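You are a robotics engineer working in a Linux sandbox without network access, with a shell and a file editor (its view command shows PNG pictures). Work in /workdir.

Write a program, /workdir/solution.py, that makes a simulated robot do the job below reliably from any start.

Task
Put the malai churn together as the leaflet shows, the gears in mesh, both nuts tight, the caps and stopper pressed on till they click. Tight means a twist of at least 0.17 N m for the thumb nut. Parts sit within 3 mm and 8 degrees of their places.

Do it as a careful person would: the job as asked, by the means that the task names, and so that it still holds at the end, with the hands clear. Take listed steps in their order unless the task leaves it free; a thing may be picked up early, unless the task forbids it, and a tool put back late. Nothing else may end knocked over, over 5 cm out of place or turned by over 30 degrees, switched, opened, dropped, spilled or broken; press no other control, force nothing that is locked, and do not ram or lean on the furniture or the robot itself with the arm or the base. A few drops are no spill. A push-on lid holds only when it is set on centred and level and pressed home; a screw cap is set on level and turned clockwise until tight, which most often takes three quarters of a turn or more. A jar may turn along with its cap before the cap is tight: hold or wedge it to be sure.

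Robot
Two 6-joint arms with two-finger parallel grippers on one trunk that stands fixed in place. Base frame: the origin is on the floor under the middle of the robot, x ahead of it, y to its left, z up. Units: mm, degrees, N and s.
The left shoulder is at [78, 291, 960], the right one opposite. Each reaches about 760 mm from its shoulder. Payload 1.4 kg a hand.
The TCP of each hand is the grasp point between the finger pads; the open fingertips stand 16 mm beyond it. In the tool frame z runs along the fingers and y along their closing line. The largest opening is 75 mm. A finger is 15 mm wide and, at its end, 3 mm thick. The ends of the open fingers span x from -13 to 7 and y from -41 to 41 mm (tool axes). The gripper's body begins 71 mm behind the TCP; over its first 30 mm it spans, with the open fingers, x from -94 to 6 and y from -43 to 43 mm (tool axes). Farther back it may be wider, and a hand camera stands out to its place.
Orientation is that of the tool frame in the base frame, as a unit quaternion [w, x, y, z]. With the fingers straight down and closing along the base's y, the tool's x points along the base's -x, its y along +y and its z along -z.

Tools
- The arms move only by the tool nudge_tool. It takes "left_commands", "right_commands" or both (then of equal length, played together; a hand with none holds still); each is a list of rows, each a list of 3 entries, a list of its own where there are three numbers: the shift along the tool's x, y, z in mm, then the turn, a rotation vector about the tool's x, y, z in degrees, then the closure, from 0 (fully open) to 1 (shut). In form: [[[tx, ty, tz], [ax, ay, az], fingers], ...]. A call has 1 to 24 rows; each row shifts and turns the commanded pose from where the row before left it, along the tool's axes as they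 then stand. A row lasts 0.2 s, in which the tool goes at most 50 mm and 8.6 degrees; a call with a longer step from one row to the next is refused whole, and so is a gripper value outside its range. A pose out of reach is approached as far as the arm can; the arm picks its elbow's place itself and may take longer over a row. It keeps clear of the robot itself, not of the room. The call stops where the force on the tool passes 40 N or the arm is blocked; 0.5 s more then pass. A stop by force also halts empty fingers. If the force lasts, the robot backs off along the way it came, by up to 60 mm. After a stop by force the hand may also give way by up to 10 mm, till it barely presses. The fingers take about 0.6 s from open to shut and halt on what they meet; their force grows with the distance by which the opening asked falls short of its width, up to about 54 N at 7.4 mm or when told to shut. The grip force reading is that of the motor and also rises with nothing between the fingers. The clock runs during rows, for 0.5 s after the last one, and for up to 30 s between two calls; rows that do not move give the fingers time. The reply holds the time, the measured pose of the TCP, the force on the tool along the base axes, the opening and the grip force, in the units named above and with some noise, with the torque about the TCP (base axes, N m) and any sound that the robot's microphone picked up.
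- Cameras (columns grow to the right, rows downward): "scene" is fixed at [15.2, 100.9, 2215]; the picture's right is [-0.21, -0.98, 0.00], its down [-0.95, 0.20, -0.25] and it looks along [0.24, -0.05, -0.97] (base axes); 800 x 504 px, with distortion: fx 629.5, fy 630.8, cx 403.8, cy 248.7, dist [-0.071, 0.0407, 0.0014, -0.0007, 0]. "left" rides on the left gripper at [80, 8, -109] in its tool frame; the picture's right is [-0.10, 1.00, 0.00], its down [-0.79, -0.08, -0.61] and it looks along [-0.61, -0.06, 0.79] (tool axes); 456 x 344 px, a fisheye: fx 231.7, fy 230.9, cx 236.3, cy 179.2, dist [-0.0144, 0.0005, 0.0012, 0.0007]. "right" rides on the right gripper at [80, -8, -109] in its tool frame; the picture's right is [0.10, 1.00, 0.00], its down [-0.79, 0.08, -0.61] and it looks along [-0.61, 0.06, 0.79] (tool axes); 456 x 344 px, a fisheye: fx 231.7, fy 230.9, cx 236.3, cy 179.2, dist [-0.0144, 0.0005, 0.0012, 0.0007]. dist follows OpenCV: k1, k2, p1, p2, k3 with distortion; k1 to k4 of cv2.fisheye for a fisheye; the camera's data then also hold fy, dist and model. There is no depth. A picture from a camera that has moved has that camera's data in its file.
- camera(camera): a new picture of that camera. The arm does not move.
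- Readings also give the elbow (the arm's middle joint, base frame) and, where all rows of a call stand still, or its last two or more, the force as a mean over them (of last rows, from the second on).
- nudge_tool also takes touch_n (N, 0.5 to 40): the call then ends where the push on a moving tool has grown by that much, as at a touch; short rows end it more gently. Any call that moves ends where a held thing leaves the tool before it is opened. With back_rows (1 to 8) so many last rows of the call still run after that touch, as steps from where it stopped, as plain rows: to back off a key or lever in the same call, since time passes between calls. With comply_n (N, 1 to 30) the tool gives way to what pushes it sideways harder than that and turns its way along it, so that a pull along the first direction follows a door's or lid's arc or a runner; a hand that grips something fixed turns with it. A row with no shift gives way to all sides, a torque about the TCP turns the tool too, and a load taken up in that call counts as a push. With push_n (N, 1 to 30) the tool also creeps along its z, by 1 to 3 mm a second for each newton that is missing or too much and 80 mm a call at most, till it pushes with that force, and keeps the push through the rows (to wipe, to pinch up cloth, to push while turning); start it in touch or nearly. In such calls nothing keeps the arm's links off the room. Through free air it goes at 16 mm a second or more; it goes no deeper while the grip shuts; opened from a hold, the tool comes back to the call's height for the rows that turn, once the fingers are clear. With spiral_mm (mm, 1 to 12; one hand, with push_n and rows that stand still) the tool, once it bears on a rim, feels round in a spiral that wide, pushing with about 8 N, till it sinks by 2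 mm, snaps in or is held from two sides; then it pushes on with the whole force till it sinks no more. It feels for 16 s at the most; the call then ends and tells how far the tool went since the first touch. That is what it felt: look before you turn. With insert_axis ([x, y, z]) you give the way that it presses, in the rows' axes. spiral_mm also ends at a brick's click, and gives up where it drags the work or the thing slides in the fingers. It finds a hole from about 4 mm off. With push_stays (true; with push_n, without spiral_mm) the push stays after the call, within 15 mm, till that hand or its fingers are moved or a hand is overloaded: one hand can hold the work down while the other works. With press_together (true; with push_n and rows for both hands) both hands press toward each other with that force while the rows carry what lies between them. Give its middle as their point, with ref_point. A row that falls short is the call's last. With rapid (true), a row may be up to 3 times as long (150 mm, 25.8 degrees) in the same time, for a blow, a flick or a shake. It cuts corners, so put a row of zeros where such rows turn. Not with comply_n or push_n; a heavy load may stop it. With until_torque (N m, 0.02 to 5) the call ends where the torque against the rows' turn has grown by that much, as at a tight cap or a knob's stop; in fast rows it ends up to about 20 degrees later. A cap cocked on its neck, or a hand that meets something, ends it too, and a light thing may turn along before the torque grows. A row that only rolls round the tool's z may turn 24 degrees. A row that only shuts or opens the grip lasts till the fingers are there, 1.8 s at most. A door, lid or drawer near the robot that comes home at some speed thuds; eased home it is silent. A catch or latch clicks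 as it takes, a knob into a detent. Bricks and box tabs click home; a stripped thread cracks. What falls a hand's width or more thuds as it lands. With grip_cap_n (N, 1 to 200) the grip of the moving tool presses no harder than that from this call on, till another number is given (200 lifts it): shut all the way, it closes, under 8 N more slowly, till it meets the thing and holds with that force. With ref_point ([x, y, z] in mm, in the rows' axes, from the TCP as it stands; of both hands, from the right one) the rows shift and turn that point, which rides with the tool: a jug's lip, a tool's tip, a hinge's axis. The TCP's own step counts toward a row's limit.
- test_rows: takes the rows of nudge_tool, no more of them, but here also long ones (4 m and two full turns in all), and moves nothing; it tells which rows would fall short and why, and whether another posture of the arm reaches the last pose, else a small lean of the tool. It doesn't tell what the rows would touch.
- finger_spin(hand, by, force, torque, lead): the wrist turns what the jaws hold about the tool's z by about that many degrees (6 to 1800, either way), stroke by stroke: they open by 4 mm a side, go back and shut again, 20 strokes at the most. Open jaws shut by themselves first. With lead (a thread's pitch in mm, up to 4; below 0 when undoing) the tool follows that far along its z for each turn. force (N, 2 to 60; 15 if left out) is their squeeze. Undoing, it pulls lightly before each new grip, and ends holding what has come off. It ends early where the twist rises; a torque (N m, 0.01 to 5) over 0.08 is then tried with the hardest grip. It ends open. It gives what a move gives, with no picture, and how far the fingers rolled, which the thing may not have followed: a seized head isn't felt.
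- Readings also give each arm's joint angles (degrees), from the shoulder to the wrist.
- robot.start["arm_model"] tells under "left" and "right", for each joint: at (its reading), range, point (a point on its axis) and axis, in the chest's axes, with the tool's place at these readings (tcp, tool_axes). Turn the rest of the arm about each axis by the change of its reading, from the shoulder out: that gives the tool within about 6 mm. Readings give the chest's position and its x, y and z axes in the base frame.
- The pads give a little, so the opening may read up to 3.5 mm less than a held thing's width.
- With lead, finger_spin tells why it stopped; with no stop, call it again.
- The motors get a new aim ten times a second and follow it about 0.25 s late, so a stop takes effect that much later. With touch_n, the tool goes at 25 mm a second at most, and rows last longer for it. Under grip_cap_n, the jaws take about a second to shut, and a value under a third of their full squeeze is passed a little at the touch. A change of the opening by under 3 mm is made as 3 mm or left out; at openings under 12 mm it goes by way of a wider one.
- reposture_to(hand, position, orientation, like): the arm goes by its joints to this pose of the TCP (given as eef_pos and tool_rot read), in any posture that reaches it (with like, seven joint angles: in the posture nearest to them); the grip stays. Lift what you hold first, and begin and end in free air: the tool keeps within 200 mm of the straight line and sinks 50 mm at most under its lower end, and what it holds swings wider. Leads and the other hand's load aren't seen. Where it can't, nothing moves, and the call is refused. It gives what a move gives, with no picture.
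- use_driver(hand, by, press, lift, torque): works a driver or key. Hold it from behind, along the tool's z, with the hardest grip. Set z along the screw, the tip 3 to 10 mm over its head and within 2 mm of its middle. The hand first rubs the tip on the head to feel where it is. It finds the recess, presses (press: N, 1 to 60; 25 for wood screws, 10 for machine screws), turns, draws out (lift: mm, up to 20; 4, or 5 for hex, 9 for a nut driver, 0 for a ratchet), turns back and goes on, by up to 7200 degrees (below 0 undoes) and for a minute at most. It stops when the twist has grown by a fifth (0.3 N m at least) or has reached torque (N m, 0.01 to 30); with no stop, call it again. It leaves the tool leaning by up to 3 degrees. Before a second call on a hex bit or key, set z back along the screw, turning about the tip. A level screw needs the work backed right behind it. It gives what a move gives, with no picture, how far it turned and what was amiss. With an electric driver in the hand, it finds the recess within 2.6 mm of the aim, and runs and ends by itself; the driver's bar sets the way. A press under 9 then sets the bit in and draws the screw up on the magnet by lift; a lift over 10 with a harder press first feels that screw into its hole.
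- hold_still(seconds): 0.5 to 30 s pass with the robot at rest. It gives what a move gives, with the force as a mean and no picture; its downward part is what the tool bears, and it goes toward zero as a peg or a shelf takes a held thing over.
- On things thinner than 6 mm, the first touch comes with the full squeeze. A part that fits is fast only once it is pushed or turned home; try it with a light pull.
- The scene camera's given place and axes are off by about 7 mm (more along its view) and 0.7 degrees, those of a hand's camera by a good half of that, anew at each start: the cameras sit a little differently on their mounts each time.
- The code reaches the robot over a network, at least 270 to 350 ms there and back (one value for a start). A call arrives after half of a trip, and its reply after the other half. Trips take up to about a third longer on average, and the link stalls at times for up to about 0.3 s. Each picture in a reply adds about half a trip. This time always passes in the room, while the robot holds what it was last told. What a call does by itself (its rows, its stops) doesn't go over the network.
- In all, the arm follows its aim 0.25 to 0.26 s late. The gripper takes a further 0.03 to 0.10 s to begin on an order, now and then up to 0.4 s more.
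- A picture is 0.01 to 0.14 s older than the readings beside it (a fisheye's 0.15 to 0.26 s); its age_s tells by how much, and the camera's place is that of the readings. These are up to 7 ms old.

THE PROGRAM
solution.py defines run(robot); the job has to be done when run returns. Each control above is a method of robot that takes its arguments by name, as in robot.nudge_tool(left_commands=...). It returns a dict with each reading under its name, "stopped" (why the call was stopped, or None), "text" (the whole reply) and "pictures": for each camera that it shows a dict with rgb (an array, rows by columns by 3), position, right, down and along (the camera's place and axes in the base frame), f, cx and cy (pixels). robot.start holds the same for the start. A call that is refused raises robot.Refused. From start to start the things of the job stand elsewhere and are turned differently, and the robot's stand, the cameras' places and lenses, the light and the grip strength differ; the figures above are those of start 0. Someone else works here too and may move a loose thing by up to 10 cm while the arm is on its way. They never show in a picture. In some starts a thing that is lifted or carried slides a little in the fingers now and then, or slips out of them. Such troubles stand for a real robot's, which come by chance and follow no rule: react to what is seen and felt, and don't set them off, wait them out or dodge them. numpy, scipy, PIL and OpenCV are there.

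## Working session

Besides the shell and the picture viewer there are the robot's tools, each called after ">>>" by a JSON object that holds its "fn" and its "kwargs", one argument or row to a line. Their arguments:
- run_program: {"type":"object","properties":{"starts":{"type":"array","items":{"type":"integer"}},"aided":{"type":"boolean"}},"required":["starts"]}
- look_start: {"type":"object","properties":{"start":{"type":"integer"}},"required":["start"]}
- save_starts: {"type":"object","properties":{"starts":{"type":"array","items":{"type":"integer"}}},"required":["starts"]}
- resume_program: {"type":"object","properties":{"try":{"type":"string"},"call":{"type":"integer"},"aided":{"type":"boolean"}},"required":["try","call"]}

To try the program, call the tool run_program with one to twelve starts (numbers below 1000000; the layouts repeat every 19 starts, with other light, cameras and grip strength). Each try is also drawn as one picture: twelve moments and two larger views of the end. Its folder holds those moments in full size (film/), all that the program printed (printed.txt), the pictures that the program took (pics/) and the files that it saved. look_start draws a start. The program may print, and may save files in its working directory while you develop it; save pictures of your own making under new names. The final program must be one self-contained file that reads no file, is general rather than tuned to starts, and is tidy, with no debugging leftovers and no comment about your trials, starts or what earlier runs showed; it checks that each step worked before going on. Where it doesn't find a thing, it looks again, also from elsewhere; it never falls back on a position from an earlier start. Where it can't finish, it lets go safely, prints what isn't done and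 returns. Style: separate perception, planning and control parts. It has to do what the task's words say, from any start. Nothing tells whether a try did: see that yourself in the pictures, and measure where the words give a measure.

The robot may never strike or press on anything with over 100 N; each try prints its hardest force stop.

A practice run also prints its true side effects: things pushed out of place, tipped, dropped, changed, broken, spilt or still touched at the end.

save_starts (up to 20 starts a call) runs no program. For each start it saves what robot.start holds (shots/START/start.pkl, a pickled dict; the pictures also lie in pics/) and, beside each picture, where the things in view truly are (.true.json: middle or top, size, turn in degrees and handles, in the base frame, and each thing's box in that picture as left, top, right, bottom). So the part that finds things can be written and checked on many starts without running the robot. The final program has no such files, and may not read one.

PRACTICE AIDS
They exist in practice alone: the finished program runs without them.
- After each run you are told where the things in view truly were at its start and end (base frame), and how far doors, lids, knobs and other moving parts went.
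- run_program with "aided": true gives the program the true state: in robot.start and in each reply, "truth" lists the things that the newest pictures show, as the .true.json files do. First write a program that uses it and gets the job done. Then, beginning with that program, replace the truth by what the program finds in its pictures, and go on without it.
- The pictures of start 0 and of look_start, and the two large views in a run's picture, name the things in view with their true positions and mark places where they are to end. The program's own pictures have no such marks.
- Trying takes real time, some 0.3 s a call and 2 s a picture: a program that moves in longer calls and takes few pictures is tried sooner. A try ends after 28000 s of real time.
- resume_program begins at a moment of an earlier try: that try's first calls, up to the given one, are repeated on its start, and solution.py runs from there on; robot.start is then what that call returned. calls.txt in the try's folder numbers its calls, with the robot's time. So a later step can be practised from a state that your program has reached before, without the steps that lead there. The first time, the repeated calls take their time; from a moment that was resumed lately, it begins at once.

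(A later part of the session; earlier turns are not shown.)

```bash
cd /workdir; cat src/a_geometry.py src/b_things.py src/c_robot.py
```

```text
"""Puts the malai churn together with two arms, guided by the hand cameras.

Parts of this file: geometry, models (the things and the robot), perception, planning, control, the job.
Units: mm, degrees, N. Poses are 4 x 4 matrices in the base frame unless said otherwise.
"""
import contextlib
import copy
import functools
import itertools
import math

import cv2
import numpy as np
from scipy.linalg import block_diag
from scipy.spatial.distance import cdist
from scipy.spatial.transform import Rotation

# ======================================================================================================
# Geometry
# ======================================================================================================

EX, EY, EZ = np.eye(3)
DOWN = np.diag([-1.0, 1.0, -1.0])


def unit(v):
    v = np.asarray(v, float)
    return v / np.maximum(np.linalg.norm(v, axis=-1, keepdims=True), 1e-12)


def wrap(angle, period=360.0):
    return (angle + period / 2) % period - period / 2


def ramp(x, low, high):
    return np.clip((x - low) / (high - low), 0, 1)


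def heading(v):
    return math.degrees(math.atan2(v[1], v[0]))


def angle_between(a, b):
    return math.degrees(math.acos(np.clip(unit(a) @ unit(b), -1, 1)))


def rot(v):
    return cv2.Rodrigues(np.radians(np.asarray(v, float)))[0]


def rotvec(R):
    return np.degrees(cv2.Rodrigues(np.ascontiguousarray(R))[0].ravel())


def swing(a, b):
    """The smallest rotation that takes direction a to direction b."""
    axis = np.cross(a, b)
    if np.linalg.norm(axis) < 1e-9:
        axis = np.cross(a, [0.6, 0.8, 0.0])
    return rot(unit(axis) * angle_between(a, b))


def pose(p=(0, 0, 0), R=None):
    T = np.eye(4)
    T[:3, 3] = p
    if R is not None:
        T[:3, :3] = R
    return T


def upright(p, yaw=0.0):
    return pose(p, rot(EZ * yaw))


def inv(T):
    return np.linalg.inv(T)


def apply(T, P):
    return np.asarray(P, float) @ T[:3, :3].T + T[:3, 3]


def shifted(T, d):
    return pose(T[:3, 3] + d, T[:3, :3])


def backed(tool, by):
    return shifted(tool, -by * tool[:3, 2])


def nudged(T, x):
    """T shifted by x[:3] and turned about its own origin by x[3:], both along the outer axes."""
    return pose(T[:3, 3] + x[:3], rot(x[3:]) @ T[:3, :3])


def difference(T, origin):
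    """The x for which nudged(origin, x) is T."""
    return np.concatenate([T[:3, 3] - origin[:3, 3], rotvec(T[:3, :3] @ origin[:3, :3].T)])


def tilt(T):
    return angle_between(T[:3, 2], EZ)


def lean(tool):
    return 180 - tilt(tool)


def level_distance(a, b):
    return np.linalg.norm(np.asarray(a)[..., :2] - np.asarray(b)[..., :2], axis=-1)


def strongest(options):
    """Of tuples that begin with a score, the one with the highest score, or None."""
    return max(options, key=lambda option: option[0], default=None)


def circle(r, x=0.0, y=0.0, n=36):
    a = np.arange(n) * 2 * np.pi / n
    return np.c_[x + r * np.cos(a), y + r * np.sin(a)]


def hexagon(flats):
    return circle(flats / math.sqrt(3), n=6)


def rectangle(x0, x1, y0, y1):
    return np.array([[x1, y1], [x0, y1], [x0, y0], [x1, y0]], float)


def toothed(teeth, profile):
    """An outline that repeats profile, a list of (share of the pitch, radius)."""
    share, r = np.array(profile).T
    a = (np.arange(teeth)[:, None] + share) * 2 * np.pi / teeth
    return np.c_[(r * np.cos(a)).ravel(), (r * np.sin(a)).ravel()]


def eared(r, reach, half, rounded=False, n=30):
    """The outline of a disc with two opposite tabs along x."""
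    a = np.linspace(1, -1, n + 1) * (math.asin(half / r) - np.pi / 2) + np.pi / 2
    end = np.linspace(-np.pi / 2, np.pi / 2, 13)
    tab = np.c_[reach - half + half * np.cos(end), half * np.sin(end)] if rounded else [[reach, -half], [reach, half]]
    side = np.vstack([tab, np.c_[r * np.cos(a), r * np.sin(a)]])
    return np.vstack([side, -side])


def prism(z0, z1, outline, *holes, top=None):
    """A slice of a solid; with top, its outline tapers to that one on the way up."""
    return z0, z1, [(outline, outline if top is None else top)] + [(h[::-1], h[::-1]) for h in holes]


class Solid:
    """A union of prisms, kept as points along its edges and as a stack of distance maps."""

    def __init__(self, *prisms, spacing=1.2, cell=0.25):
        self.prisms, self.cell = prisms, cell
        self.sample_edges(spacing)
        self.low, self.high = self.points.min(0) - 1, self.points.max(0) + 1
        self.middle = (self.low + self.high) / 2
        self.radius = np.linalg.norm(self.points - self.middle, axis=1).max()
        self.rasterise()
        self.find_exposed_edges()

    def sample_edges(self, spacing):
        rows = []
        for z0, z1, loops in self.prisms:
            for low, high in loops:
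                A, B = np.c_[low, np.full(len(low), z0)], np.c_[high, np.full(len(low), z1)]
                side = unit(np.cross(np.roll(A, -1, 0) - A, B - A))
                flat = np.tile(EZ, (len(A), 1))
                for a, b, other in ((A, np.roll(A, -1, 0), -flat), (B, np.roll(B, -1, 0), flat),
                                    (A, B, np.roll(side, 1, 0))):
                    length = np.linalg.norm(b - a, axis=1)
                    count = np.maximum(1, np.round(length / spacing + 0.013)).astype(int)
                    i = np.repeat(np.arange(len(a)), count)
                    t = (np.arange(len(i)) - (np.cumsum(count) - count)[i] + 0.5) / count[i]
                    rows.append(np.c_[a[i] + (b - a)[i] * t[:, None], unit(b - a)[i], side[i], other[i],
                                      (length / count)[i]])
        rows = np.vstack(rows)
        self.points, self.tangents, self.n1, self.n2 = (rows[:, i:i + 3].copy() for i in (0, 3, 6, 9))
        self.lengths = rows[:, 12]

    def rasterise(self):
        self.levels = np.unique([z for p in self.prisms for z in p[:2]])
        self.corner = self.low[:2] - 2 * self.cell
        size = np.ceil((self.high - self.low)[:2] / self.cell).astype(int) + 5
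        self.volume = np.zeros((len(self.levels) + 1, size[1], size[0]), bool)
        for z0, z1, loops in self.prisms:
            outlines = [np.round((top - self.corner) / self.cell * 16).astype(np.int32) for _, top in loops]
            mask = cv2.fillPoly(np.zeros(size[::-1], np.uint8), outlines, 1, shift=4)
            self.volume[np.searchsorted(self.levels, z0) + 1:np.searchsorted(self.levels, z1) + 1] |= mask > 0
        reach = lambda mask: cv2.distanceTransform(mask.astype(np.uint8), cv2.DIST_L2, 5)
        self.maps = np.array([reach(~mask) - reach(mask) for mask in self.volume[1:-1]]) * self.cell

    def find_exposed_edges(self):
        cosines = (self.n1 * self.n2).sum(1)
        self.sharp = cosines < 0.85
        probe = lambda way: self.contains(self.points + 2 * self.cell * way)
        over_face = lambda own, other: own + unit(own * cosines[:, None] - other)
        corner, beside, below = map(probe, (self.n1 + self.n2, over_face(self.n1, self.n2), over_face(self.n2, self.n1)))
        level = np.abs(self.tangents[:, 2]) < 1e-6
        standing = self.sharp & corner & ~beside & level
        self.exposed = standing | ~(corner | self.sharp & (beside | below))
        self.n2[standing] *= -1
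        self.outward = unit(self.n1 + self.n2)
        self.concave = standing | self.sharp & ~level & (np.cross(self.n2, self.n1)[:, 2] < 0)

    def cells(self, P):
        at = (P[..., :2] - self.corner) / self.cell
        held = np.clip(at, 0, np.array(self.volume.shape[:0:-1]) - 1)
        return np.rint(held[..., 1]).astype(int), np.rint(held[..., 0]).astype(int), (at - held) * self.cell

    def contains(self, P):
        row, column, _ = self.cells(P)
        return self.volume[np.searchsorted(self.levels, P[..., 2]), row, column]

    def distance(self, P):
        """Signed distance of each point from the solid."""
        row, column, beyond = self.cells(P)
        flat, beyond = self.maps[:, row, column], np.linalg.norm(beyond, axis=1)
        flat = np.where(beyond > 0, np.hypot(flat, beyond), flat)
        height = np.maximum(self.levels[:-1, None] - P[:, 2], P[:, 2] - self.levels[1:, None])
        return (np.hypot(np.maximum(flat, 0), np.maximum(height, 0)) + np.minimum(np.maximum(flat, height), 0)).min(0)

    def hides(self, P, eye):
        """Which of the points have some of the solid between them and the eye."""
        d = eye - P
        d = np.where(np.abs(d) < 1e-9, 1e-9, d)
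        a, b = (self.low - P) / d, (self.high - P) / d
        near, far = np.minimum(a, b).max(1).clip(0, 1), np.maximum(a, b).min(1).clip(0, 1)
        hit = far > near
        if hit.any():
            steps = int(((far - near) * np.linalg.norm(d, axis=1))[hit].max() / 1.5) + 3
            t = near[hit, None] + (far - near)[hit, None] * np.linspace(0, 1, steps)
            hit[hit] = self.contains(P[hit, None] + t[..., None] * d[hit, None]).any(1)
        return hit

    def visible(self, eye):
        """Indices of the edge points seen from the eye, and which of them lie on an occluding edge."""
        d = eye - self.points
        f1, f2 = (d * self.n1).sum(1) > 0, (d * self.n2).sum(1) > 0
        i = np.flatnonzero(((f1 != f2) & ~self.concave | self.sharp & f1 & f2) & self.exposed)
        i = i[~self.hides(self.points[i] + 2 * self.cell * self.outward[i], eye)]
        return i, f1[i] != f2[i]


class Body:
    """A solid at a pose; it is flat if it stands on one of its ends."""

    def __init__(self, name, solid, T, flat=True):
        self.name, self.solid, self.T, self.flat = name, solid, T, flat

    @property
    def middle(self):
        return apply(self.T, self.solid.middle)

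    @property
    def bottom(self):
        return apply(self.T, self.solid.points)[:, 2].min()

    def at(self, T):
        return Body(self.name, self.solid, T, self.flat)

    def turned(self, yaw):
        return self.at(self.T @ upright(0 * EZ, yaw))

    def distance(self, P):
        return self.solid.distance(apply(inv(self.T), P))


class Held:
    """A body that a hand has taken from its origin and holds by a grip, at the pose T in the tool frame.

    The anchor is that pose as it was when the body last came to rest between the fingers."""

    def __init__(self, body, grip, T):
        self.body, self.origin, self.grip, self.borne = body, body.T, grip, 0.0
        self.T = self.anchor = T

    def body_at(self, tool):
        return self.body.at(tool @ self.T)


def move(things, T):
    for thing in things:
        thing.T = T @ thing.T


# ======================================================================================================
# Models: the things
# ======================================================================================================

TIP = 16.0  # how far the fingertips stand beyond the TCP
TIPS, PAD = TIP * EZ, (TIP - 4) * EZ  # the points between the fingertips, and between the pads that pinch small parts
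TABLE = 740.0
BOARD_TOP = 750.0
SLAB = Solid(prism(845, 897, rectangle(-80, 164, -428, 428)), spacing=20, cell=2)
BOARD = Solid(prism(0, 9.8, rectangle(-139.1, 139.1, -124.1, 124.1)), spacing=4, cell=1)
LEAFLET = Solid(*[prism(z, z + 45, rectangle(0.55 * z - 5, 205, -218, 218)) for z in range(0, 270, 45)], spacing=30, cell=3)

STUD, AXLE, FILLER, HANDLE = 73.2, 44.1, -36.1, 22.7  # distances from the middle of pot, lid or crank gear
SOCKET_TOP, RIM, STUD_TOP = 26.4, 85.5, 104.3
PIVOT, COLLAR, SPINDLE_TOP = 10.0, 20.5, 120.5
LID_TOP, BOSS_TOP, AXLE_TOP = 6.0, 11.5, 37.3
PITCH, TIGHT = 1.0, 0.17  # of the nuts: mm a turn, and N m
NUT_PINCH, NUT_OPENING = 10.0 * EZ, 47.0
HOLDER = (90.5, 70.7)  # the spindle's holder, from the middle of its board


def gear(teeth, *flank):
    """A gear's outline; flank lists (share of the pitch, radius) from a tooth's tip to its root."""
    return toothed(teeth, [(-share, r) for share, r in flank[::-1]] + list(flank))


def pin(z0, z1, z2, r, tip, x=0.0, y=0.0):
    return prism(z0, z1, circle(r, x, y, 24)), prism(z1, z2, circle(r, x, y, 24), top=circle(tip, x, y, 24))


def cap(r, tip):
    return Solid(prism(0, 11.6, circle(r), circle(5.2)), prism(11.6, 15.1, circle(r), top=circle(tip)))


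SOLIDS = {
    "pot": Solid(prism(0, 2.8, circle(56.3, n=72)), prism(2.8, 84, circle(56.3, n=72), circle(54.5, n=72)),
                 prism(84, RIM, eared(58.2, 84.1, 11.3), circle(54.7, n=72)),
                 prism(RIM, STUD_TOP, circle(2.5, STUD, n=16)), prism(RIM, STUD_TOP, circle(2.5, -STUD, n=16)),
                 prism(2.8, SOCKET_TOP, circle(10.8), circle(4.8, n=24)), spacing=2.0, cell=0.4),
    "holder": Solid(prism(0, 18.3, circle(12), circle(4.8, n=24))),
    "spindle": Solid(prism(0, COLLAR, circle(4, n=24)), prism(COLLAR, 24.7, circle(8.9)), prism(24.7, 117.7, hexagon(8.1)),
                     prism(117.7, SPINDLE_TOP, hexagon(8.1), top=hexagon(5.1))),
    "paddle": Solid(prism(0, 18.3, circle(10.9), hexagon(8.75)[::-1, ::-1]), prism(0, 18.3, rectangle(8, 45, -1.75, 1.75)),
                    prism(0, 18.3, rectangle(-45, -8, -1.75, 1.75))),
    "spacer": Solid(prism(0, 8, circle(9.85), circle(5.55))),
    "lid": Solid(prism(0, LID_TOP, eared(59.3, 86.4, 13.1, True), circle(3.7, STUD, n=16), circle(3.7, -STUD, n=16),
                       circle(8.4), circle(10.4, 0, FILLER)), prism(LID_TOP, BOSS_TOP, circle(9.1, 0, AXLE)),
                 *pin(BOSS_TOP, 35.3, AXLE_TOP, 4.9, 3.8, y=AXLE), spacing=2.0, cell=0.4),
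    "ring": Solid(prism(0, 4, circle(11.35), circle(5.55))),
    "bush": Solid(prism(0, 6.2, circle(8), circle(5.55)), prism(6.2, 13.9, circle(11.8), circle(5.55))),
    "stopper": Solid(prism(0, 6, circle(10)), prism(6, 15.8, circle(13))),
    "nut": Solid(prism(0, 4.3, circle(7.5), circle(4)), prism(4.3, 15.1, circle(12.55), circle(4))),
    "crank": Solid(prism(0, 9.1, gear(26, (0.03, 33.7), (0.16, 31.85), (0.3, 28.25)), circle(5.65)),
                   prism(9.1, 12.7, circle(8.8), circle(5.65)), *pin(9.1, 38, 42.1, 7.4, 5.1, y=HANDLE)),
    "gear": Solid(prism(0, 10.1, gear(10, (0.04, 14.25), (0.13, 13.07), (0.33, 9.4)), hexagon(8.7)),
                  prism(10.1, 18.1, circle(9.2), hexagon(8.7))),
    "spindle cap": cap(7.95, 5.2),
    "axle cap": cap(9.1, 6.3),
}


class Kind:
    """How a loose part looks and may lie.

    patch: the radius of its coloured patch; height: that of its middle; yaws: turns to try when it stands;
    twins: turns that leave its outline alike; sides: tilts at which it lies on level ground; leans: tilts at which it
    may rest on a board's edge; rights: the tilt from which it surely falls back onto its foot; holes: the height and
    radius of each mouth that looks dark."""

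    def __init__(self, colour, patch, height, yaws=(0,), twins=(), sides=(90,), leans=(15, 28, 40, 54, 68), rights=20,
                 holes=(), two_faced=False, bladed=False):
        self.colour, self.patch, self.centre, self.yaws, self.twins = colour, patch, EZ * height, yaws, twins
        self.sides = [rot(EY * a) @ rot(EX * 90 * bladed) for a in sides]
        self.leans, self.rights, self.holes, self.two_faced, self.bladed = leans, rights, holes, two_faced, bladed


KINDS = {
    "lid": Kind("teal", 55, 4, range(0, 180, 10), (0, 180), (), (8,), 10),
    "crank": Kind("red", 30, 5, (0, 7), [k * 360 / 26 for k in range(26)], (), (9, 16)),
    "paddle": Kind("blue", 13, 9.15, range(0, 180, 10), (), (11.7, 0, -11.7), (12, 30), 35, two_faced=True, bladed=True),
    "spacer": Kind("red", 10, 4, rights=35, two_faced=True),
    "gear": Kind("yellow", 12, 8, (0, 18), range(0, 180, 36), (90, 122), rights=30),
    "bush": Kind("yellow", 12, 9, sides=(90, 58.5)),
    "nut": Kind("black", 11, 9.7, sides=(90, 40.4), holes=[(0, 4), (15.1, 4)]),
    "axle cap": Kind("black", 11, 7.5, holes=[(0, 5.2)]),
    "spindle cap": Kind("orange", 8, 7.5, holes=[(0, 5.2)]),
    "stopper": Kind("grey", 12, 10, sides=(90, 63.4)),
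    "ring": Kind("white", 11, 2, rights=35, two_faced=True),
}
LOOKALIKES = [("gear", "bush"), ("nut", "axle cap"), ("stopper", "ring")]
WEIGHTS = {"pot": 11.0, "spindle": 0.5, "lid": 0.8, "crank": 0.4}  # N; the other parts weigh next to nothing
ANY_YAW = range(0, 360, 15)
SLANTS = (0, 13, -13, 26, -26)


class Grip:
    """A way to hold a part: the tool's pose T in the part's frame, the pinched point and the part's width there.

    The tool may end up higher by slack."""

    def __init__(self, T, pinch, width, slack=1.0, cost=0.0):
        self.T, self.pinch, self.width, self.slack, self.cost = T, np.array(pinch, float), width, slack, cost


def from_above(width, tips, slack=2.0, at=(0, 0), yaws=ANY_YAW):
    """Grips round the upright line through at, plumb or slanting, with the fingertips at the height tips."""
    grips, pinch = [], np.array([*at, tips + 4])
    for slant, yaw in itertools.product(SLANTS, yaws):
        R, offset = rot(EZ * yaw) @ rot(-EY * slant) @ DOWN, slant / 10
        reach = (4 - (5.6 - abs(offset)) * abs(R[2, 0])) / -R[2, 2]
        grips.append(Grip(pose(pinch - R @ [offset, 0, TIP - reach], R), pinch, width, slack, abs(slant) / 5))
    return grips


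def from_any_side(width, pinch, closings=None, reaches=(9, 6, 3), offsets=(0, 3, -3, -6)):
    """Grips that pinch a point along one of the closing lines, with the fingertips past it by one of the reaches."""
    for closing in np.c_[circle(1, n=24), np.zeros(24)] if closings is None else closings:
        for angle in range(0, 360, 10):
            z = rot(closing * angle) @ (EX if closing[2] else -EZ)
            R = np.array([np.cross(closing, z), closing, z]).T
            for reach, offset in itertools.product(reaches, offsets):
                if offset >= -3 - 0.9 * reach:
                    cost = (9 - reach + abs(offset)) / 3 + 8 * abs(closing[1] * closing[2])
                    yield Grip(pose(pinch + R @ [-offset, 0, reach - TIP], R), pinch, width, cost=cost)


def askew(grip, angle):
    """The grip with its closing line tilted by an angle, and raised for the lower finger's sake; the part then seems wider."""
    pinch = grip.pinch + EZ * abs(angle) / 6
    T = pose(pinch, rot(grip.T[:3, 0] * angle)) @ pose(-grip.pinch) @ grip.T
    return Grip(T, pinch, grip.width + abs(angle) / 10, cost=grip.cost + abs(angle) / 5)


def turned_about_z(axis, yaws):
    return [rot(EZ * yaw) @ axis for yaw in yaws]


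PAST_THE_LID = range(-150, -29, 15)  # at these yaws the camera sees the pot beside the lid in the hand
ACROSS_PADDLE = (0, 180, 15, -15, 165, 195, 30, -30, 150, 210)
ACROSS_BLADE = [rot(EX * skew) @ EZ for skew in (0, 180, 18, -18, 162, 198)]
UPRIGHT_GRIPS = {
    "spindle": from_above(8.1, 88.0, 4, yaws=range(0, 360, 60)),
    "paddle": from_above(21.8, 7.0, 3, yaws=ACROSS_PADDLE),
    "spacer": from_above(19.7, 1.0),
    "lid": from_above(9.8, 15.0, at=(0, AXLE), yaws=PAST_THE_LID),
    "ring": from_above(22.7, 0.0, 0.5),
    "bush": from_above(23.6, 8.0, 1.7),
    "stopper": from_above(26.0, 8.5),
    "nut": from_above(25.1, 5.0, 2.5),
    "crank": from_above(14.8, 18.0, 3, (0, HANDLE)),
    "gear": from_above(18.4, 11.5, 1.5),
    "spindle cap": from_above(15.9, 3.5),
    "axle cap": from_above(18.2, 3.5),
}
PINCHES = {
    "pot": [(4.5, (55.4 * c, 55.4 * s, 76), turned_about_z(np.array([c, s, 0]), (0, 180)), (9,), (0,))
            for c, s in circle(1, n=12) if abs(s) > 0.6],
    "spindle": [(8.1, (0, 0, 100), turned_about_z(EY, range(0, 360, 60)))],
    "paddle": [(21.8, (0, 0, 12), turned_about_z(EY, ACROSS_PADDLE)), (18.3, (25, 0, 9.15), ACROSS_BLADE, (7, 4), (0,)),
               (18.3, (-25, 0, 9.15), ACROSS_BLADE, (7, 4), (0,))],
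    "spacer": [(19.7, (0, 0, 4))],
    "lid": [(9.8, (0, AXLE, 24))],
    "ring": [(22.7, (0, 0, 2), None, (6, 3, 1.5))],
    "bush": [(23.6, (0, 0, 10))],
    "stopper": [(26.0, (0, 0, 11))],
    "nut": [(25.1, (0, 0, 9.7))],
    "crank": [(14.8, (0, HANDLE, 27))],
    "gear": [(28.0, (0, 0, 5.5))],
    "spindle cap": [(15.9, (0, 0, 7))],
    "axle cap": [(18.2, (0, 0, 7))],
}


class Place:
    """Where a part goes: onto its host at xy and the height z, turned by one of the yaws.

    It gets there through mouths, each a host, the height of its top and how near to aim at it, and is let go drop
    above its seat. Then it may have to be pressed or screwed home."""

    def __init__(self, name, host, xy, z, mouths, yaws=ANY_YAW, drop=0.0, home=None):
        self.name, self.host, self.xy, self.z, self.mouths = name, host, xy, z, mouths
        self.yaws, self.drop, self.home, self.pressed = yaws, drop, home, home in ("push", "click")


MIDDLE = (0, 0)
IN_POT, ON_STUDS, ON_SPINDLE = ("pot", SOCKET_TOP, 0.5), ("pot", STUD_TOP, 0.6), ("spindle", SPINDLE_TOP, 0.8)
IN_LID, ON_AXLE = ("lid", LID_TOP, 0.45), ("lid", AXLE_TOP, 0.7)
LEAFLET_STEPS = [
    Place("spindle", "pot", MIDDLE, SOCKET_TOP - COLLAR, [IN_POT], (30, 210)),
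    Place("paddle", "spindle", MIDDLE, 24.7, [ON_SPINDLE], (-30, 150), 12),
    Place("spacer", "spindle", MIDDLE, 43.0, [ON_SPINDLE], drop=6),
    Place("paddle", "spindle", MIDDLE, 51.0, [ON_SPINDLE], (30, 210), 4),
    Place("lid", "pot", MIDDLE, RIM, [ON_SPINDLE, ON_STUDS], (0, 180)),
    Place("ring", "lid", (0, AXLE), BOSS_TOP, [ON_AXLE], drop=4),
    Place("bush", "lid", MIDDLE, LID_TOP - 6.2, [ON_SPINDLE, IN_LID], home="push"),
    Place("stopper", "lid", (0, FILLER), LID_TOP - 6.0, [IN_LID], home="click"),
    Place("nut", "pot", (STUD, 0), RIM + LID_TOP, [ON_STUDS], drop=6, home="screw"),
    Place("nut", "pot", (-STUD, 0), RIM + LID_TOP, [ON_STUDS], drop=6, home="screw"),
    Place("crank", "lid", (0, AXLE), BOSS_TOP + 4, [ON_AXLE], (0,)),
    Place("gear", "spindle", MIDDLE, 93.4, [ON_SPINDLE], range(0, 360, 60)),
    Place("spindle cap", "spindle", MIDDLE, 112.0, [ON_SPINDLE], home="click"),
    Place("axle cap", "lid", (0, AXLE), 28.2, [ON_AXLE], home="click"),
]


# ======================================================================================================
# Models: the robot
# ======================================================================================================

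HANDS = ("left", "right")
REAL_JOINTS = [0, 1, 3, 4, 5, 6]
SQUARE = np.array([0.0, 0.0, 90.0, 90.0, 90.0, 0.0])  # the posture in which all axes lie along the base's
OPEN = 75.0

# A finger, level by level from its tip: z, far x, near x, inner y and outer y (y from the pad).
FINGER = np.array([
    [16, -5.5, 5.6, 0.0, 2.9], [12, -9.4, 6.0, 0.0, 3.5], [6, -14.3, 5.9, 0.0, 4.6], [-2, -21.5, 5.8, 0.2, 6.1],
    [-12, -30.6, 6.0, 0.8, 7.7], [-22, -39.0, 6.0, 1.3, 11.8], [-32, -48.4, 6.0, 2.0, 16.0],
    [-42, -58.4, 6.0, 2.8, 20.3], [-50, -74.0, 6.0, 3.0, 23.2], [-56, -92.0, 6.0, 3.0, 24.5],
    [-80, -92.0, 6.0, 3.0, 28.0]])


def finger_balls():
    balls, z = [], TIP - 1.3
    while z > -66:
        far, near, inner, outer = (np.interp(-z, -FINGER[:, 0], FINGER[:, k]) for k in range(1, 5))
        r = (outer - inner) / 2
        count = math.ceil((near - far - 2 * r) / (1.3 * r)) + 1
        balls += [[x, inner + r, z, 1.15 * r] for x in np.linspace(far + r, near - r, count)]
        z -= 1.3 * r
    return np.array(balls)


FINGER_BALLS = finger_balls()
PALM_BALLS = np.array([[x, y, -88, 20] for x in (-80, -56, -32, -8) for y in (-30, -10, 10, 30)]
                      + [[-44, 0, z, 36] for z in (-110, -140, -170)]
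                      + [[x, 0, -118, 18] for x in (0, 20, 40, 60)] + [[80, 0, -116, 28]], float)


def hand_balls(width):
    """Balls (x, y, z, radius) that cover the hand, in the tool frame."""
    finger = FINGER_BALLS + [0, width / 2, 0, 0]
    return np.vstack([finger, finger * [1, -1, 1, 1], PALM_BALLS])


def carried(T, balls):
    return np.c_[apply(T, balls[:, :3]), balls[:, 3]]


class Kinematics:
    """One arm. Its errors: six joint offsets, four joints' give under gravity, its foot's pose, its hand's length."""

    USUAL_ERRORS = np.array([0, 0.1, 0.15, 0, 0, 0, 0.06, -0.12, 0.32, 0.1, -2.5, -0.5, -3.4, 0, -0.95, 0, -3.0])
    ERROR_SPREAD = np.array([0.7, 0.6, 0.5, 2.6, 2.4, 2.6, 0.02, 0.04, 0.08, 0.1, 14, 5, 4, 0.2, 0.3, 0.1, 1.0])
    ZEROED_AT = np.array([0.0, 30.0, 95.0, 54.0, 90.0, 0.0])  # in this posture the TCP is read almost truly
    MASSES = np.array([1.0, 1.0, 0.4, 0.4, 0.7])

    def __init__(self, model, chest):
        self.limits = np.array(model["range"])[REAL_JOINTS]
        self.zero = np.array(model["at"])[REAL_JOINTS]
        self.axes = unit(np.array(model["axis"])[REAL_JOINTS])
        self.points = np.array(model["point"])[REAL_JOINTS] + chest
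        self.tool = pose(model["tcp"] + chest, Rotation.from_matrix(np.array(model["tool_axes"]).T).as_matrix())
        self.tool, axes, self.points = self.chain(SQUARE)
        self.axes, self.zero = np.round(axes), SQUARE
        self.foot = self.points[0]
        self.wrist = np.array([self.points[5, 0], self.foot[1], self.points[4, 2]])
        self.errors = self.USUAL_ERRORS.copy()
        slopes = self.slopes(self.ZEROED_AT, np.eye(4))[:3]
        self.weight = np.diag(self.ERROR_SPREAD ** -2.0) + slopes.T @ slopes / 1.2 ** 2

    def chain(self, q):
        """The tool's pose as the robot reads it, and each joint's axis and a point on it."""
        R, p = np.eye(3), np.zeros(3)
        axes, points = np.empty((6, 3)), np.empty((6, 3))
        for j, angle in enumerate(q - self.zero):
            axes[j], points[j] = R @ self.axes[j], R @ self.points[j] + p
            R = R @ rot(self.axes[j] * angle)
            p = points[j] - R @ self.points[j]
        return pose(p, R) @ self.tool, axes, points

    def nominal(self, q):
        return self.chain(q)[0]

    def jacobian(self, q, point=(0, 0, 0)):
        """Shift of a point of the tool, and turn of the tool, for a degree of each joint."""
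        T, axes, points = self.chain(q)
        return np.vstack([np.radians(np.cross(axes, apply(T, point) - points)).T, axes.T])

    def gravity(self, q):
        """The torque of the arm's own weight about each joint, in N m."""
        T, axes, p = self.chain(q)
        centres = np.array([(p[1] + p[2]) / 2, (p[2] + p[3]) / 2, p[3], p[4], apply(T, [-44, 0, -100])])
        beyond = np.triu(np.ones((6, 5)), -1) * self.MASSES
        arm = beyond @ centres - beyond.sum(1)[:, None] * p
        return (arm[:, 0] * axes[:, 1] - arm[:, 1] * axes[:, 0]) * 9.81e-3

    def deviation(self, load, errors):
        return errors[:6] + np.concatenate([[0], errors[6:10], [0]]) * load

    def footing(self, errors):
        return nudged(pose(self.foot), errors[10:16]) @ pose(-self.foot)

    def fk(self, q, errors=None, load=None):
        """Where the tool truly is at these joint readings."""
        errors = self.errors if errors is None else errors
        load = self.gravity(q) if load is None else load
        return self.footing(errors) @ self.nominal(q + self.deviation(load, errors)) @ pose(EZ * errors[16])

    def slopes(self, q, frame):
        """How a frame on the tool moves for a unit of each of the errors."""
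        load = self.gravity(q)
        at = self.fk(q, load=load) @ frame
        moved = [self.fk(q, self.errors + 0.05 * e, load) @ frame for e in np.eye(len(self.errors))]
        return np.array([difference(T, at) for T in moved]).T / 0.05

    def ik(self, T, margin=5.0):
        """The joint readings that truly bring the tool to T, or None."""
        M = inv(self.footing(self.errors)) @ T @ inv(self.tool @ pose(EZ * self.errors[16]))
        w = apply(M, self.wrist) - self.foot
        azimuth = math.atan2(w[1], w[0])
        R = rot(-EZ * math.degrees(azimuth)) @ M[:3, :3]
        pitch, side, roll = math.atan2(R[0, 2], R[2, 2]), -math.asin(R[1, 2]), math.atan2(R[1, 0], R[1, 1])
        flat = lambda v: complex(v[0], -v[2])
        upper, fore = flat(self.points[2] - self.points[1]), flat(self.points[3] - self.points[2])
        span = (complex(math.hypot(w[0], w[1]), -w[2]) - flat(self.points[1] - self.foot)
                - flat(self.wrist - self.points[3]) * np.exp(1j * pitch))
        stretch = (abs(span) ** 2 - abs(upper) ** 2 - abs(fore) ** 2) / (2 * abs(upper) * abs(fore))
        if abs(stretch) > math.cos(math.radians(15 + 3 * margin)):
            return None
        elbow = math.acos(stretch) - np.angle(fore / upper)
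        shoulder = np.angle(span / (upper + fore * np.exp(1j * elbow)))
        turns = np.degrees([azimuth, shoulder, elbow, pitch - shoulder - elbow, side, roll])
        q = SQUARE + self.axes.sum(1) * wrap(turns)
        q = q - self.deviation(self.gravity(q), self.errors)
        return q if np.all((q > self.limits[:, 0] + margin) & (q < self.limits[:, 1] - margin)) else None

    def link_balls(self, q):
        """Balls (x, y, z, radius) that cover the arm from its foot to the elbow, and from there to the wrist."""
        _, axes, p = self.chain(q + self.errors[:6])
        wrist = p[4] + axes[4] * ((p[5] - p[4]) @ axes[4])
        upper = [[*p[0], 60]] + [[*(p[1] + (p[2] - p[1]) * t), 55] for t in (0, 0.2, 0.4, 0.6)]
        fore = [[*(p[2] + (p[3] - p[2]) * t), 55] for t in (0, 0.25, 0.5, 0.75, 1)]
        fore += [[*wrist, 42], [*(p[4] + 35 * axes[4]), 48], [*((p[3] + p[4]) / 2), 48]]
        return [carried(self.footing(self.errors), np.array(balls)) for balls in (upper, fore)]
```

```bash
cd /workdir; cat src/d_perception.py
```

```text
# ======================================================================================================
# Perception: pictures, and fitting solids to their edges
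# ======================================================================================================

LINEAR = np.round((np.arange(256) / 255) ** 2.2 * 65535).astype(np.uint16)
VIEW_SLOP = np.diag(np.array([0.4, 0.4, 0.4, 0.1, 0.1, 0.1]) ** 2)  # how far a camera may be from its modelled pose


def camera_pose(picture):
    axes = np.array([picture["right"], picture["down"], picture["along"]]).T
    return pose(picture["position"], Rotation.from_matrix(axes).as_matrix())


def sample(image, uv):
    flat = uv.reshape(len(uv), -1, 2).astype(np.float32)
    values = cv2.remap(image, flat, None, cv2.INTER_LINEAR, borderMode=cv2.BORDER_REPLICATE)
    return values.reshape(uv.shape[:-1] + image.shape[2:]).astype(np.float32)


def fill_hull(mask, uv, value):
    cv2.fillConvexPoly(mask, cv2.convexHull(np.round(uv * 16).astype(np.int32)), value, shift=4)


def tints(light):
    """Maps of the colours that matter, from a picture in linear light in which the bare table is 1."""
    r, g, b = cv2.split(cv2.pow(light.astype(np.float32) / 5, 1 / 2.2))
    grey = (r + g + b) / 3
    small = cv2.resize(np.uint8(np.clip(200 * grey, 0, 255)), None, fx=0.25, fy=0.25, interpolation=cv2.INTER_AREA)
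    bright = np.log((grey + 0.03) / (cv2.resize(cv2.medianBlur(small, 25), grey.shape[::-1]) / np.float32(200) + 0.03))
    u, v = (r - g) / (3 * grey + 0.12), (b - g) / (3 * grey + 0.12)
    red, blue = ramp(u + 1.5 * v, 0.06, 0.14) * ramp(u, 0.08, 0.14), ramp(v, 0.06, 0.12)
    orange, yellow = ramp(u + 0.55 * v, 0.08, 0.12) * (1 - red), ramp(-v - 1.1 * u, 0, 0.05) * ramp(-v, 0.09, 0.15)
    dull = ramp(u, 0.075, 0.05) * ramp(np.abs(v), 0.07, 0.045)
    soft_u, soft_v = (cv2.GaussianBlur(c, (0, 0), 1.0) for c in (u, v))
    return {"red": red, "blue": blue, "orange": orange, "yellow": yellow, "teal": ramp(-u, 0.05, 0.11) * (1 - blue),
            "black": ramp(bright, -0.4, -0.7) * (1 - np.maximum.reduce([red, blue, orange, yellow])),
            "white": ramp(bright, 0.1, 0.3) * dull * ramp(u, 0.005, 0.015), "paper": ramp(grey, 0.5, 0.65) * ramp(u, 0.01, 0.02) * dull,
            "grey": ramp(soft_u + soft_v, 0.008, 0.02) * dull * ramp(bright, -0.9, -0.6), "table": ramp(np.abs(soft_u), 0.024, 0.012)}


@functools.lru_cache(maxsize=48)
def tint_of(view, colour):
    return np.uint8(255 * tints(view.light / view.arm.white)[colour])


def softened(view):
    return cv2.GaussianBlur(255 * cv2.pow(view.light / np.float32(65535), 1 / 2.2), (0, 0), 0.8)


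def warmth(view):
    r, g, b = cv2.split(softened(view))
    return (r - b) / (r + g + b + 30)


def woodness(view):
    return ramp(warmth(view) - view.arm.cast, 0.025, 0.11)


def steepness(view):
    grey = np.log(softened(view).mean(2) + 30)
    return np.tanh(cv2.magnitude(cv2.Sobel(grey, -1, 1, 0), cv2.Sobel(grey, -1, 0, 1)))


@functools.lru_cache(maxsize=5)
def ridges(view):
    """For eight directions, how clearly each pixel lies on or next to an edge that runs across that direction."""
    level = 258 * cv2.pow(view.light / np.float32(65535) + 0.01, 0.45)
    gx, gy = (cv2.Sobel(level, -1, *order, scale=1 / 8) for order in ((1, 0), (0, 1)))
    xx, xy, yy = ((a * b).sum(2) for a, b in ((gx, gx), (gx, gy), (gy, gy)))
    whole = xx + yy + 1e-3
    crest = ramp(whole / cv2.dilate(whole, np.ones((3, 3))), 0.4, 0.85) * whole / (whole + 5 ** 2) * view.valid
    across = [(xx * c * c + 2 * xy * c * s + yy * s * s) / whole for c, s in circle(1, n=16)[:8].tolist()]
    return np.array([np.uint8(255 * cv2.GaussianBlur(crest * ramp(share, 0.7, 0.92), (0, 0), 1.1)) for share in across])


class View:
    """A picture of a hand camera, with the state of its arm at the time."""

    def __init__(self, picture, arm, strangers):
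        self.light = cv2.GaussianBlur(LINEAR[picture["rgb"]], (0, 0), 0.6)
        self.focal, self.centre = np.array([picture["f"], picture["fy"]]), np.array([picture["cx"], picture["cy"]])
        self.lens = np.concatenate([np.asarray(picture["dist"], float)[::-1], [1.0]])
        self.arm, self.q, self.width, self.strangers = arm, arm.q.copy(), arm.width, strangers
        self.held, self.torques = arm.held, arm.kin.gravity(self.q)
        self.locate()
        self.mask_robot()

    def locate(self):
        self.T = self.arm.kin.fk(self.q, load=self.torques) @ self.arm.mount

    @property
    def tool(self):
        return self.T @ inv(self.arm.mount)

    def mask_robot(self):
        """Leaves valid what is neither the lens's rim, nor the own hand, nor the other arm."""
        valid = np.zeros(self.light.shape[:2], np.uint8)
        cv2.circle(valid, tuple(np.rint(self.centre).astype(int).tolist()), 230, 1, -1)
        seen = lambda P: self.pixels(apply(inv(self.arm.mount), P))
        for side in (1, -1):
            rings = [seen([[x, side * (self.width / 2 + y), z] for x in (far, near) for y in (inner, outer)])
                     for z, far, near, inner, outer in FINGER]
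            for a, b in zip(rings, rings[1:]):
                fill_hull(valid, np.vstack([a, b]), 0)
        fill_hull(valid, seen([[x, y, z] for x in (-90, 8) for y in np.linspace(-75, 75, 7) for z in (-64, -130)]), 0)
        X = apply(inv(self.T), self.strangers[:, :3])
        for x, r in zip(X, self.strangers[:, 3] * self.focal[0] / np.linalg.norm(X, axis=1)):
            if x[2] > 0:
                cv2.circle(valid, tuple(np.rint(self.pixels(x)).astype(int).tolist()), int(1.15 * r) + 3, 0, -1)
        self.valid = cv2.erode(valid, np.ones((3, 3), np.uint8), borderValue=0, borderType=cv2.BORDER_CONSTANT)

    def past_cargo(self):
        """A copy of this view in which the part in the hand is not valid either."""
        view, covered = copy.copy(self), np.zeros_like(self.valid)
        for z0, z1, loops in self.held.body.solid.prisms if self.held else ():
            corners = [[*xy, z] for xy in loops[0][0] for z in (z0, z1)]
            fill_hull(covered, self.project(apply(self.tool @ self.held.T, corners)), 1)
        view.valid = self.valid * (1 - cv2.dilate(covered, cv2.getStructuringElement(cv2.MORPH_ELLIPSE, (7, 7))))
        return view

    def tint(self, colour):
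        """How much each pixel looks like the colour (0 to 1)."""
        return tint_of(self, colour) / np.float32(255)

    def pixels(self, X):
        r = np.maximum(np.hypot(X[..., 0], X[..., 1]), 1e-9)
        t = np.arctan2(r, X[..., 2])
        return X[..., :2] * (t * np.polyval(self.lens, t * t) / r)[..., None] * self.focal + self.centre

    def project(self, P):
        return self.pixels(apply(inv(self.T), P))

    def rays(self, uv):
        e = (np.asarray(uv, float) - self.centre) / self.focal
        t = bent = np.maximum(np.linalg.norm(e, axis=-1, keepdims=True), 1e-9)
        for _ in range(3):
            t = bent / np.polyval(self.lens, t * t)
        return np.concatenate([e / bent * np.sin(t), np.cos(t)], -1) @ self.T[:3, :3].T

    def shows(self, uv):
        ij = np.rint(uv).astype(int)
        return self.valid[ij[..., 1].clip(0, len(self.valid) - 1), ij[..., 0].clip(0, self.valid.shape[1] - 1)] > 0


class Edges:
    """Points on a model's edges, as a camera at pose T sees them."""

    def __init__(self, view, T, points, tangents, outward, lengths):
        self.view, self.points = view, points
        X = apply(inv(T), points)
        self.uv = view.pixels(X)
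        flow = (view.pixels(X[:, None] + 0.01 * T[:3, :3]) - self.uv[:, None]) / 0.01
        self.flow, along = flow, np.einsum("nij,ni->nj", flow, tangents)
        normals = unit(along)[:, ::-1] * [1, -1]
        gain = np.einsum("nij,nj->ni", flow, normals)
        sign = np.where((gain * outward).sum(1) < 0, -1.0, 1.0)[:, None]
        self.normals, self.gain = normals * sign, gain * sign
        self.shares = np.minimum(np.linalg.norm(along, axis=1) * lengths / 2.5, 1.0)

    def seek(self, reach, tint=None, masked=True):
        """Finds the picture's edge beside each point. A tint (0 to 1) tells which pixels look like the model."""
        steps = np.arange(-reach - 1, reach + 1.01, 0.5)
        grid = self.uv[:, None] + steps[:, None] * self.normals[:, None]
        beside = self.normals[:, None, ::-1] * [1, -1]
        profile = sum(sample(self.view.light if tint is None else tint, grid + k * beside) for k in (-1, 0, 1)) / 3
        if tint is None:
            level = profile.mean((1, 2))[:, None] / 65535 + 0.01
            slope = np.linalg.norm(profile[:, 2:] - profile[:, :-2], axis=2) / 565 / level ** 0.55
        else:
            slope = np.maximum(profile[:, :-2] - profile[:, 2:], 0) * 150
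        peak = (slope[:, 1:-1] >= slope[:, :-2]) & (slope[:, 1:-1] > slope[:, 2:])
        if masked:
            peak &= self.view.shows(grid[:, 2:-2])
        steps, height = steps[2:-2], slope[:, 1:-1]
        k = np.argmax(peak * height / (height + 15) * np.exp(-0.5 * (steps / (0.6 * reach)) ** 2), axis=1)
        i = np.arange(len(k))
        a, b, c = slope[i, k], slope[i, k + 1], slope[i, k + 2]
        self.strengths = peak[i, k] * b * b / (b * b + 10 ** 2)
        self.offsets = peak[i, k] * (steps[k] + 0.25 * (a - c) / np.minimum(a - 2 * b + c, -1e-6))
        scale = reach / 4
        self.weights = self.shares * self.strengths / (1 + (self.offsets / scale) ** 2) / max(scale, 0.5) ** 2
        return self

    def match(self, shifts, parts=1.0):
        """For each shift of the model, how much of the edges' length comes to lie on edges of the picture.

        Each point goes its part of the shift, and counts as much."""
        view, step = self.view, len(self.uv) // 150 + 1
        parts = np.broadcast_to(parts, len(self.uv))[::step]
        ways = np.rint(np.arctan2(self.normals[::step, 1], self.normals[::step, 0]) * 8 / np.pi).astype(int) % 8
        uv = self.uv[::step, None] + 0.5 + shifts @ self.flow[::step] * parts[:, None, None]
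        uv = uv.astype(int).clip(0, np.array(view.valid.shape[::-1]) - 1)
        return step * (self.shares[::step] * parts) @ ridges(view)[ways[:, None], uv[..., 1], uv[..., 0]] / 255

    def equations(self, origin):
        """Normal equations for shifting the model and turning it about the origin."""
        A = np.c_[self.gain, np.radians(np.cross(self.points - origin, self.gain))]
        return (A.T * self.weights) @ A, (A.T * self.weights) @ self.offsets

    def support(self, within=0.7):
        """How much of the edges' length the picture bears out, and their whole length."""
        return np.array([self.shares @ (self.strengths * np.exp(-0.5 * (self.offsets / within) ** 2)), self.shares.sum()])


def edges_of(body, view, others=(), outline_only=False):
    """The edges of a body that a view shows, or None."""
    solid, eye, R = body.solid, view.T[:3, 3], body.T[:3, :3]
    i, occluding = solid.visible(apply(inv(body.T), eye))
    i = i[occluding] if outline_only else i
    i = i[view.shows(view.project(apply(body.T, solid.points[i])))]
    for other in others:
        into = inv(other.T)
        P, seen_from = apply(into @ body.T, solid.points[i]), apply(into, eye)
        i = i[~other.solid.hides(P + 1.8 * unit(seen_from - P), seen_from)]
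    if len(i) < 4:
        return None
    return Edges(view, view.T, apply(body.T, solid.points[i]), solid.tangents[i] @ R.T, solid.outward[i] @ R.T,
                 solid.lengths[i])


def support(body, views, others=(), reach=2):
    """The share of a body's edges that the views bear out."""
    seen = [edges_of(body, view, others) for view in views]
    borne, whole = sum((edges.seek(reach).support(0.35 * reach) for edges in seen if edges), np.array([0.0, 3.0]))
    return borne / whole


def lattice(reach, heights=(0,)):
    """Level shifts by up to reach, at each of the heights."""
    steps = np.linspace(-reach, reach, 2 * min(round(reach), 9) + 1)
    return np.array(list(itertools.product(steps, steps, heights)))


def slide(body, views, others, shifts, costs=0.0):
    """Moves a body by that one of the shifts with which its edges match best, less its cost. Returns how well they do."""
    seen = [edges for edges in (edges_of(body, view, others) for view in views) if edges]
    scores = sum((edges.match(shifts) for edges in seen), np.zeros(len(shifts))) / sum((e.shares.sum() for e in seen), 10.0)
    scores = scores - costs
    body.T = shifted(body.T, shifts[np.argmax(scores)])
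    return scores.max()


def loosened(H, b, slop):
    """Normal equations of a view, given that its camera's pose has the covariance slop."""
    M = np.linalg.inv(np.eye(6) + H @ slop)
    return M @ H, M @ b


def information(spread, R=None, lever=(0, 0, 0)):
    """The weight of a guess of a pose that is off by spread: shifts, then turns, along the axes of R.

    The turns are about the point at lever from the pose's origin."""
    A = np.eye(6)
    A[:3, 3:] = np.radians(np.cross(np.eye(3), lever)).T
    A = np.kron(np.eye(2), np.eye(3) if R is None else R.T) @ A / np.asarray(spread, float)[:, None]
    return A.T @ A


def fit(body, views, weight, others=(), reaches=(4, 3, 2, 2), guess=None, riders=(), slop=VIEW_SLOP):
    """Moves a body onto its edges in the views, held to the guess by weight. Returns the share borne out.

    Others may hide the body. Riders move with it, and their edges count too."""
    guess, group = body.T if guess is None else guess, [body, *riders]
    for reach in reaches:
        H, b, tally = weight.copy(), -weight @ difference(body.T, guess), np.array([0.0, 3.0])
        for view in views:
            Hv, bv = np.zeros((6, 6)), np.zeros(6)
            for member in group:
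                edges = edges_of(member, view, [o for o in others if o is not member])
                if edges is not None:
                    Hm, bm = edges.seek(reach).equations(body.T[:3, 3])
                    Hv, bv, tally = Hv + Hm, bv + bm, tally + edges.support()
            Hv, bv = loosened(Hv, bv, slop)
            H, b = H + Hv, b + bv
        move(group, nudged(body.T, np.linalg.solve(H, b)) @ inv(body.T))
    return tally[0] / tally[1]


# ======================================================================================================
# Perception: where the cameras sit and where the arms truly are
# ======================================================================================================

def finger_outline(width):
    """The fingers' outline as the hand's own camera sees it: points, tangents, outward directions, lengths."""
    z, far, near, inner, outer = FINGER[:8].T
    corners = np.vstack([np.c_[far, inner, z][6::-1], [[near[0], inner[0], z[0]]], np.c_[near, outer, z]])
    sides = np.diff(corners, axis=0)
    count = np.ceil(np.linalg.norm(sides, axis=1) / 1.2).astype(int)
    points = np.vstack([c + s * (np.arange(n)[:, None] + 0.5) / n for c, s, n in zip(corners, sides, count)])
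    points = points + [0, width / 2, 0]
    tangents = np.repeat(unit(sides), count, axis=0)
    outward = np.cross(tangents, points - [80, 0, -109])
    both = lambda v: np.vstack([v, v * [1, -1, 1]])
    return both(points), both(tangents), both(outward), np.full(2 * len(points), 1.2)


def find_mount(views, given):
    """The camera's pose on its hand, from pictures of the fingers at several openings, and the share borne out."""
    weight, mount = information([3.3, 2.3, 4.3, 0.25, 0.2, 0.15]), given
    darks = [np.clip((0.09 - v.light.max(2) / np.float32(65535)) / 0.06, 0, 1) for v in views]
    for reach in (28, 22, 16, 12, 8, 5, 3, 3, 2, 2, 2):
        H, b, tally = weight.copy(), -weight @ difference(mount, given), np.zeros(2)
        for view, dark in zip(views, darks):
            edges = Edges(view, mount, *finger_outline(view.width)).seek(reach, dark if reach > 3 else None, False)
            Hv, bv = edges.equations(mount[:3, 3])
            H, b, tally = H + Hv, b - bv, tally + edges.support()
        mount = nudged(mount, np.linalg.solve(H, b))
    return mount, tally[0] / tally[1]


def calibrate(arms, views, landmarks, others, reaches):
    """Adjusts the arms' errors and the landmarks' places on the table till all views agree."""
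    n, level = len(Kinematics.USUAL_ERRORS), [0, 1, 5]
    first = {arm: k * n for k, arm in enumerate(arms)}
    base = n * len(arms)
    weight = block_diag(*[arm.kin.weight for arm in arms], np.eye(3 * len(landmarks)) / 50 ** 2)
    slopes = {view: -view.arm.kin.slopes(view.q, np.eye(4)) for view in views}
    woods = {view: woodness(view) for view in views} if reaches[0] > 5 else {}
    for reach in reaches:
        H = weight.copy()
        b = -weight[:, :base] @ np.concatenate([arm.kin.errors - Kinematics.USUAL_ERRORS for arm in arms])
        for view, (k, mark) in itertools.product(views, enumerate(landmarks)):
            edges = edges_of(mark, view, [o for o in others if o is not mark], bool(woods) and reach > 3)
            if edges is None:
                continue
            origin = view.tool[:3, 3]
            edges.seek(reach, woods.get(view) if reach > 3 else None)
            Hv, bv = loosened(*edges.equations(origin), VIEW_SLOP * max(1.0, reach / 3) ** 2)
            J = np.zeros((6, len(weight)))
            J[:, first[view.arm]:first[view.arm] + n] = slopes[view]
            J[level, base + 3 * k + np.arange(3)] = 1
            J[:3, base + 3 * k + 2] = np.radians(np.cross(EZ, origin - mark.T[:3, 3]))
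            H, b = H + J.T @ Hv @ J, b + J.T @ bv
        x = np.linalg.solve(H, b)
        for arm in arms:
            arm.kin.errors = arm.kin.errors + x[first[arm]:first[arm] + n]
        for mark, (dx, dy, turn) in zip(landmarks, x[base:].reshape(-1, 3)):
            mark.T = nudged(mark.T, np.array([dx, dy, 0, 0, 0, turn]))
        for view in views:
            view.locate()
```

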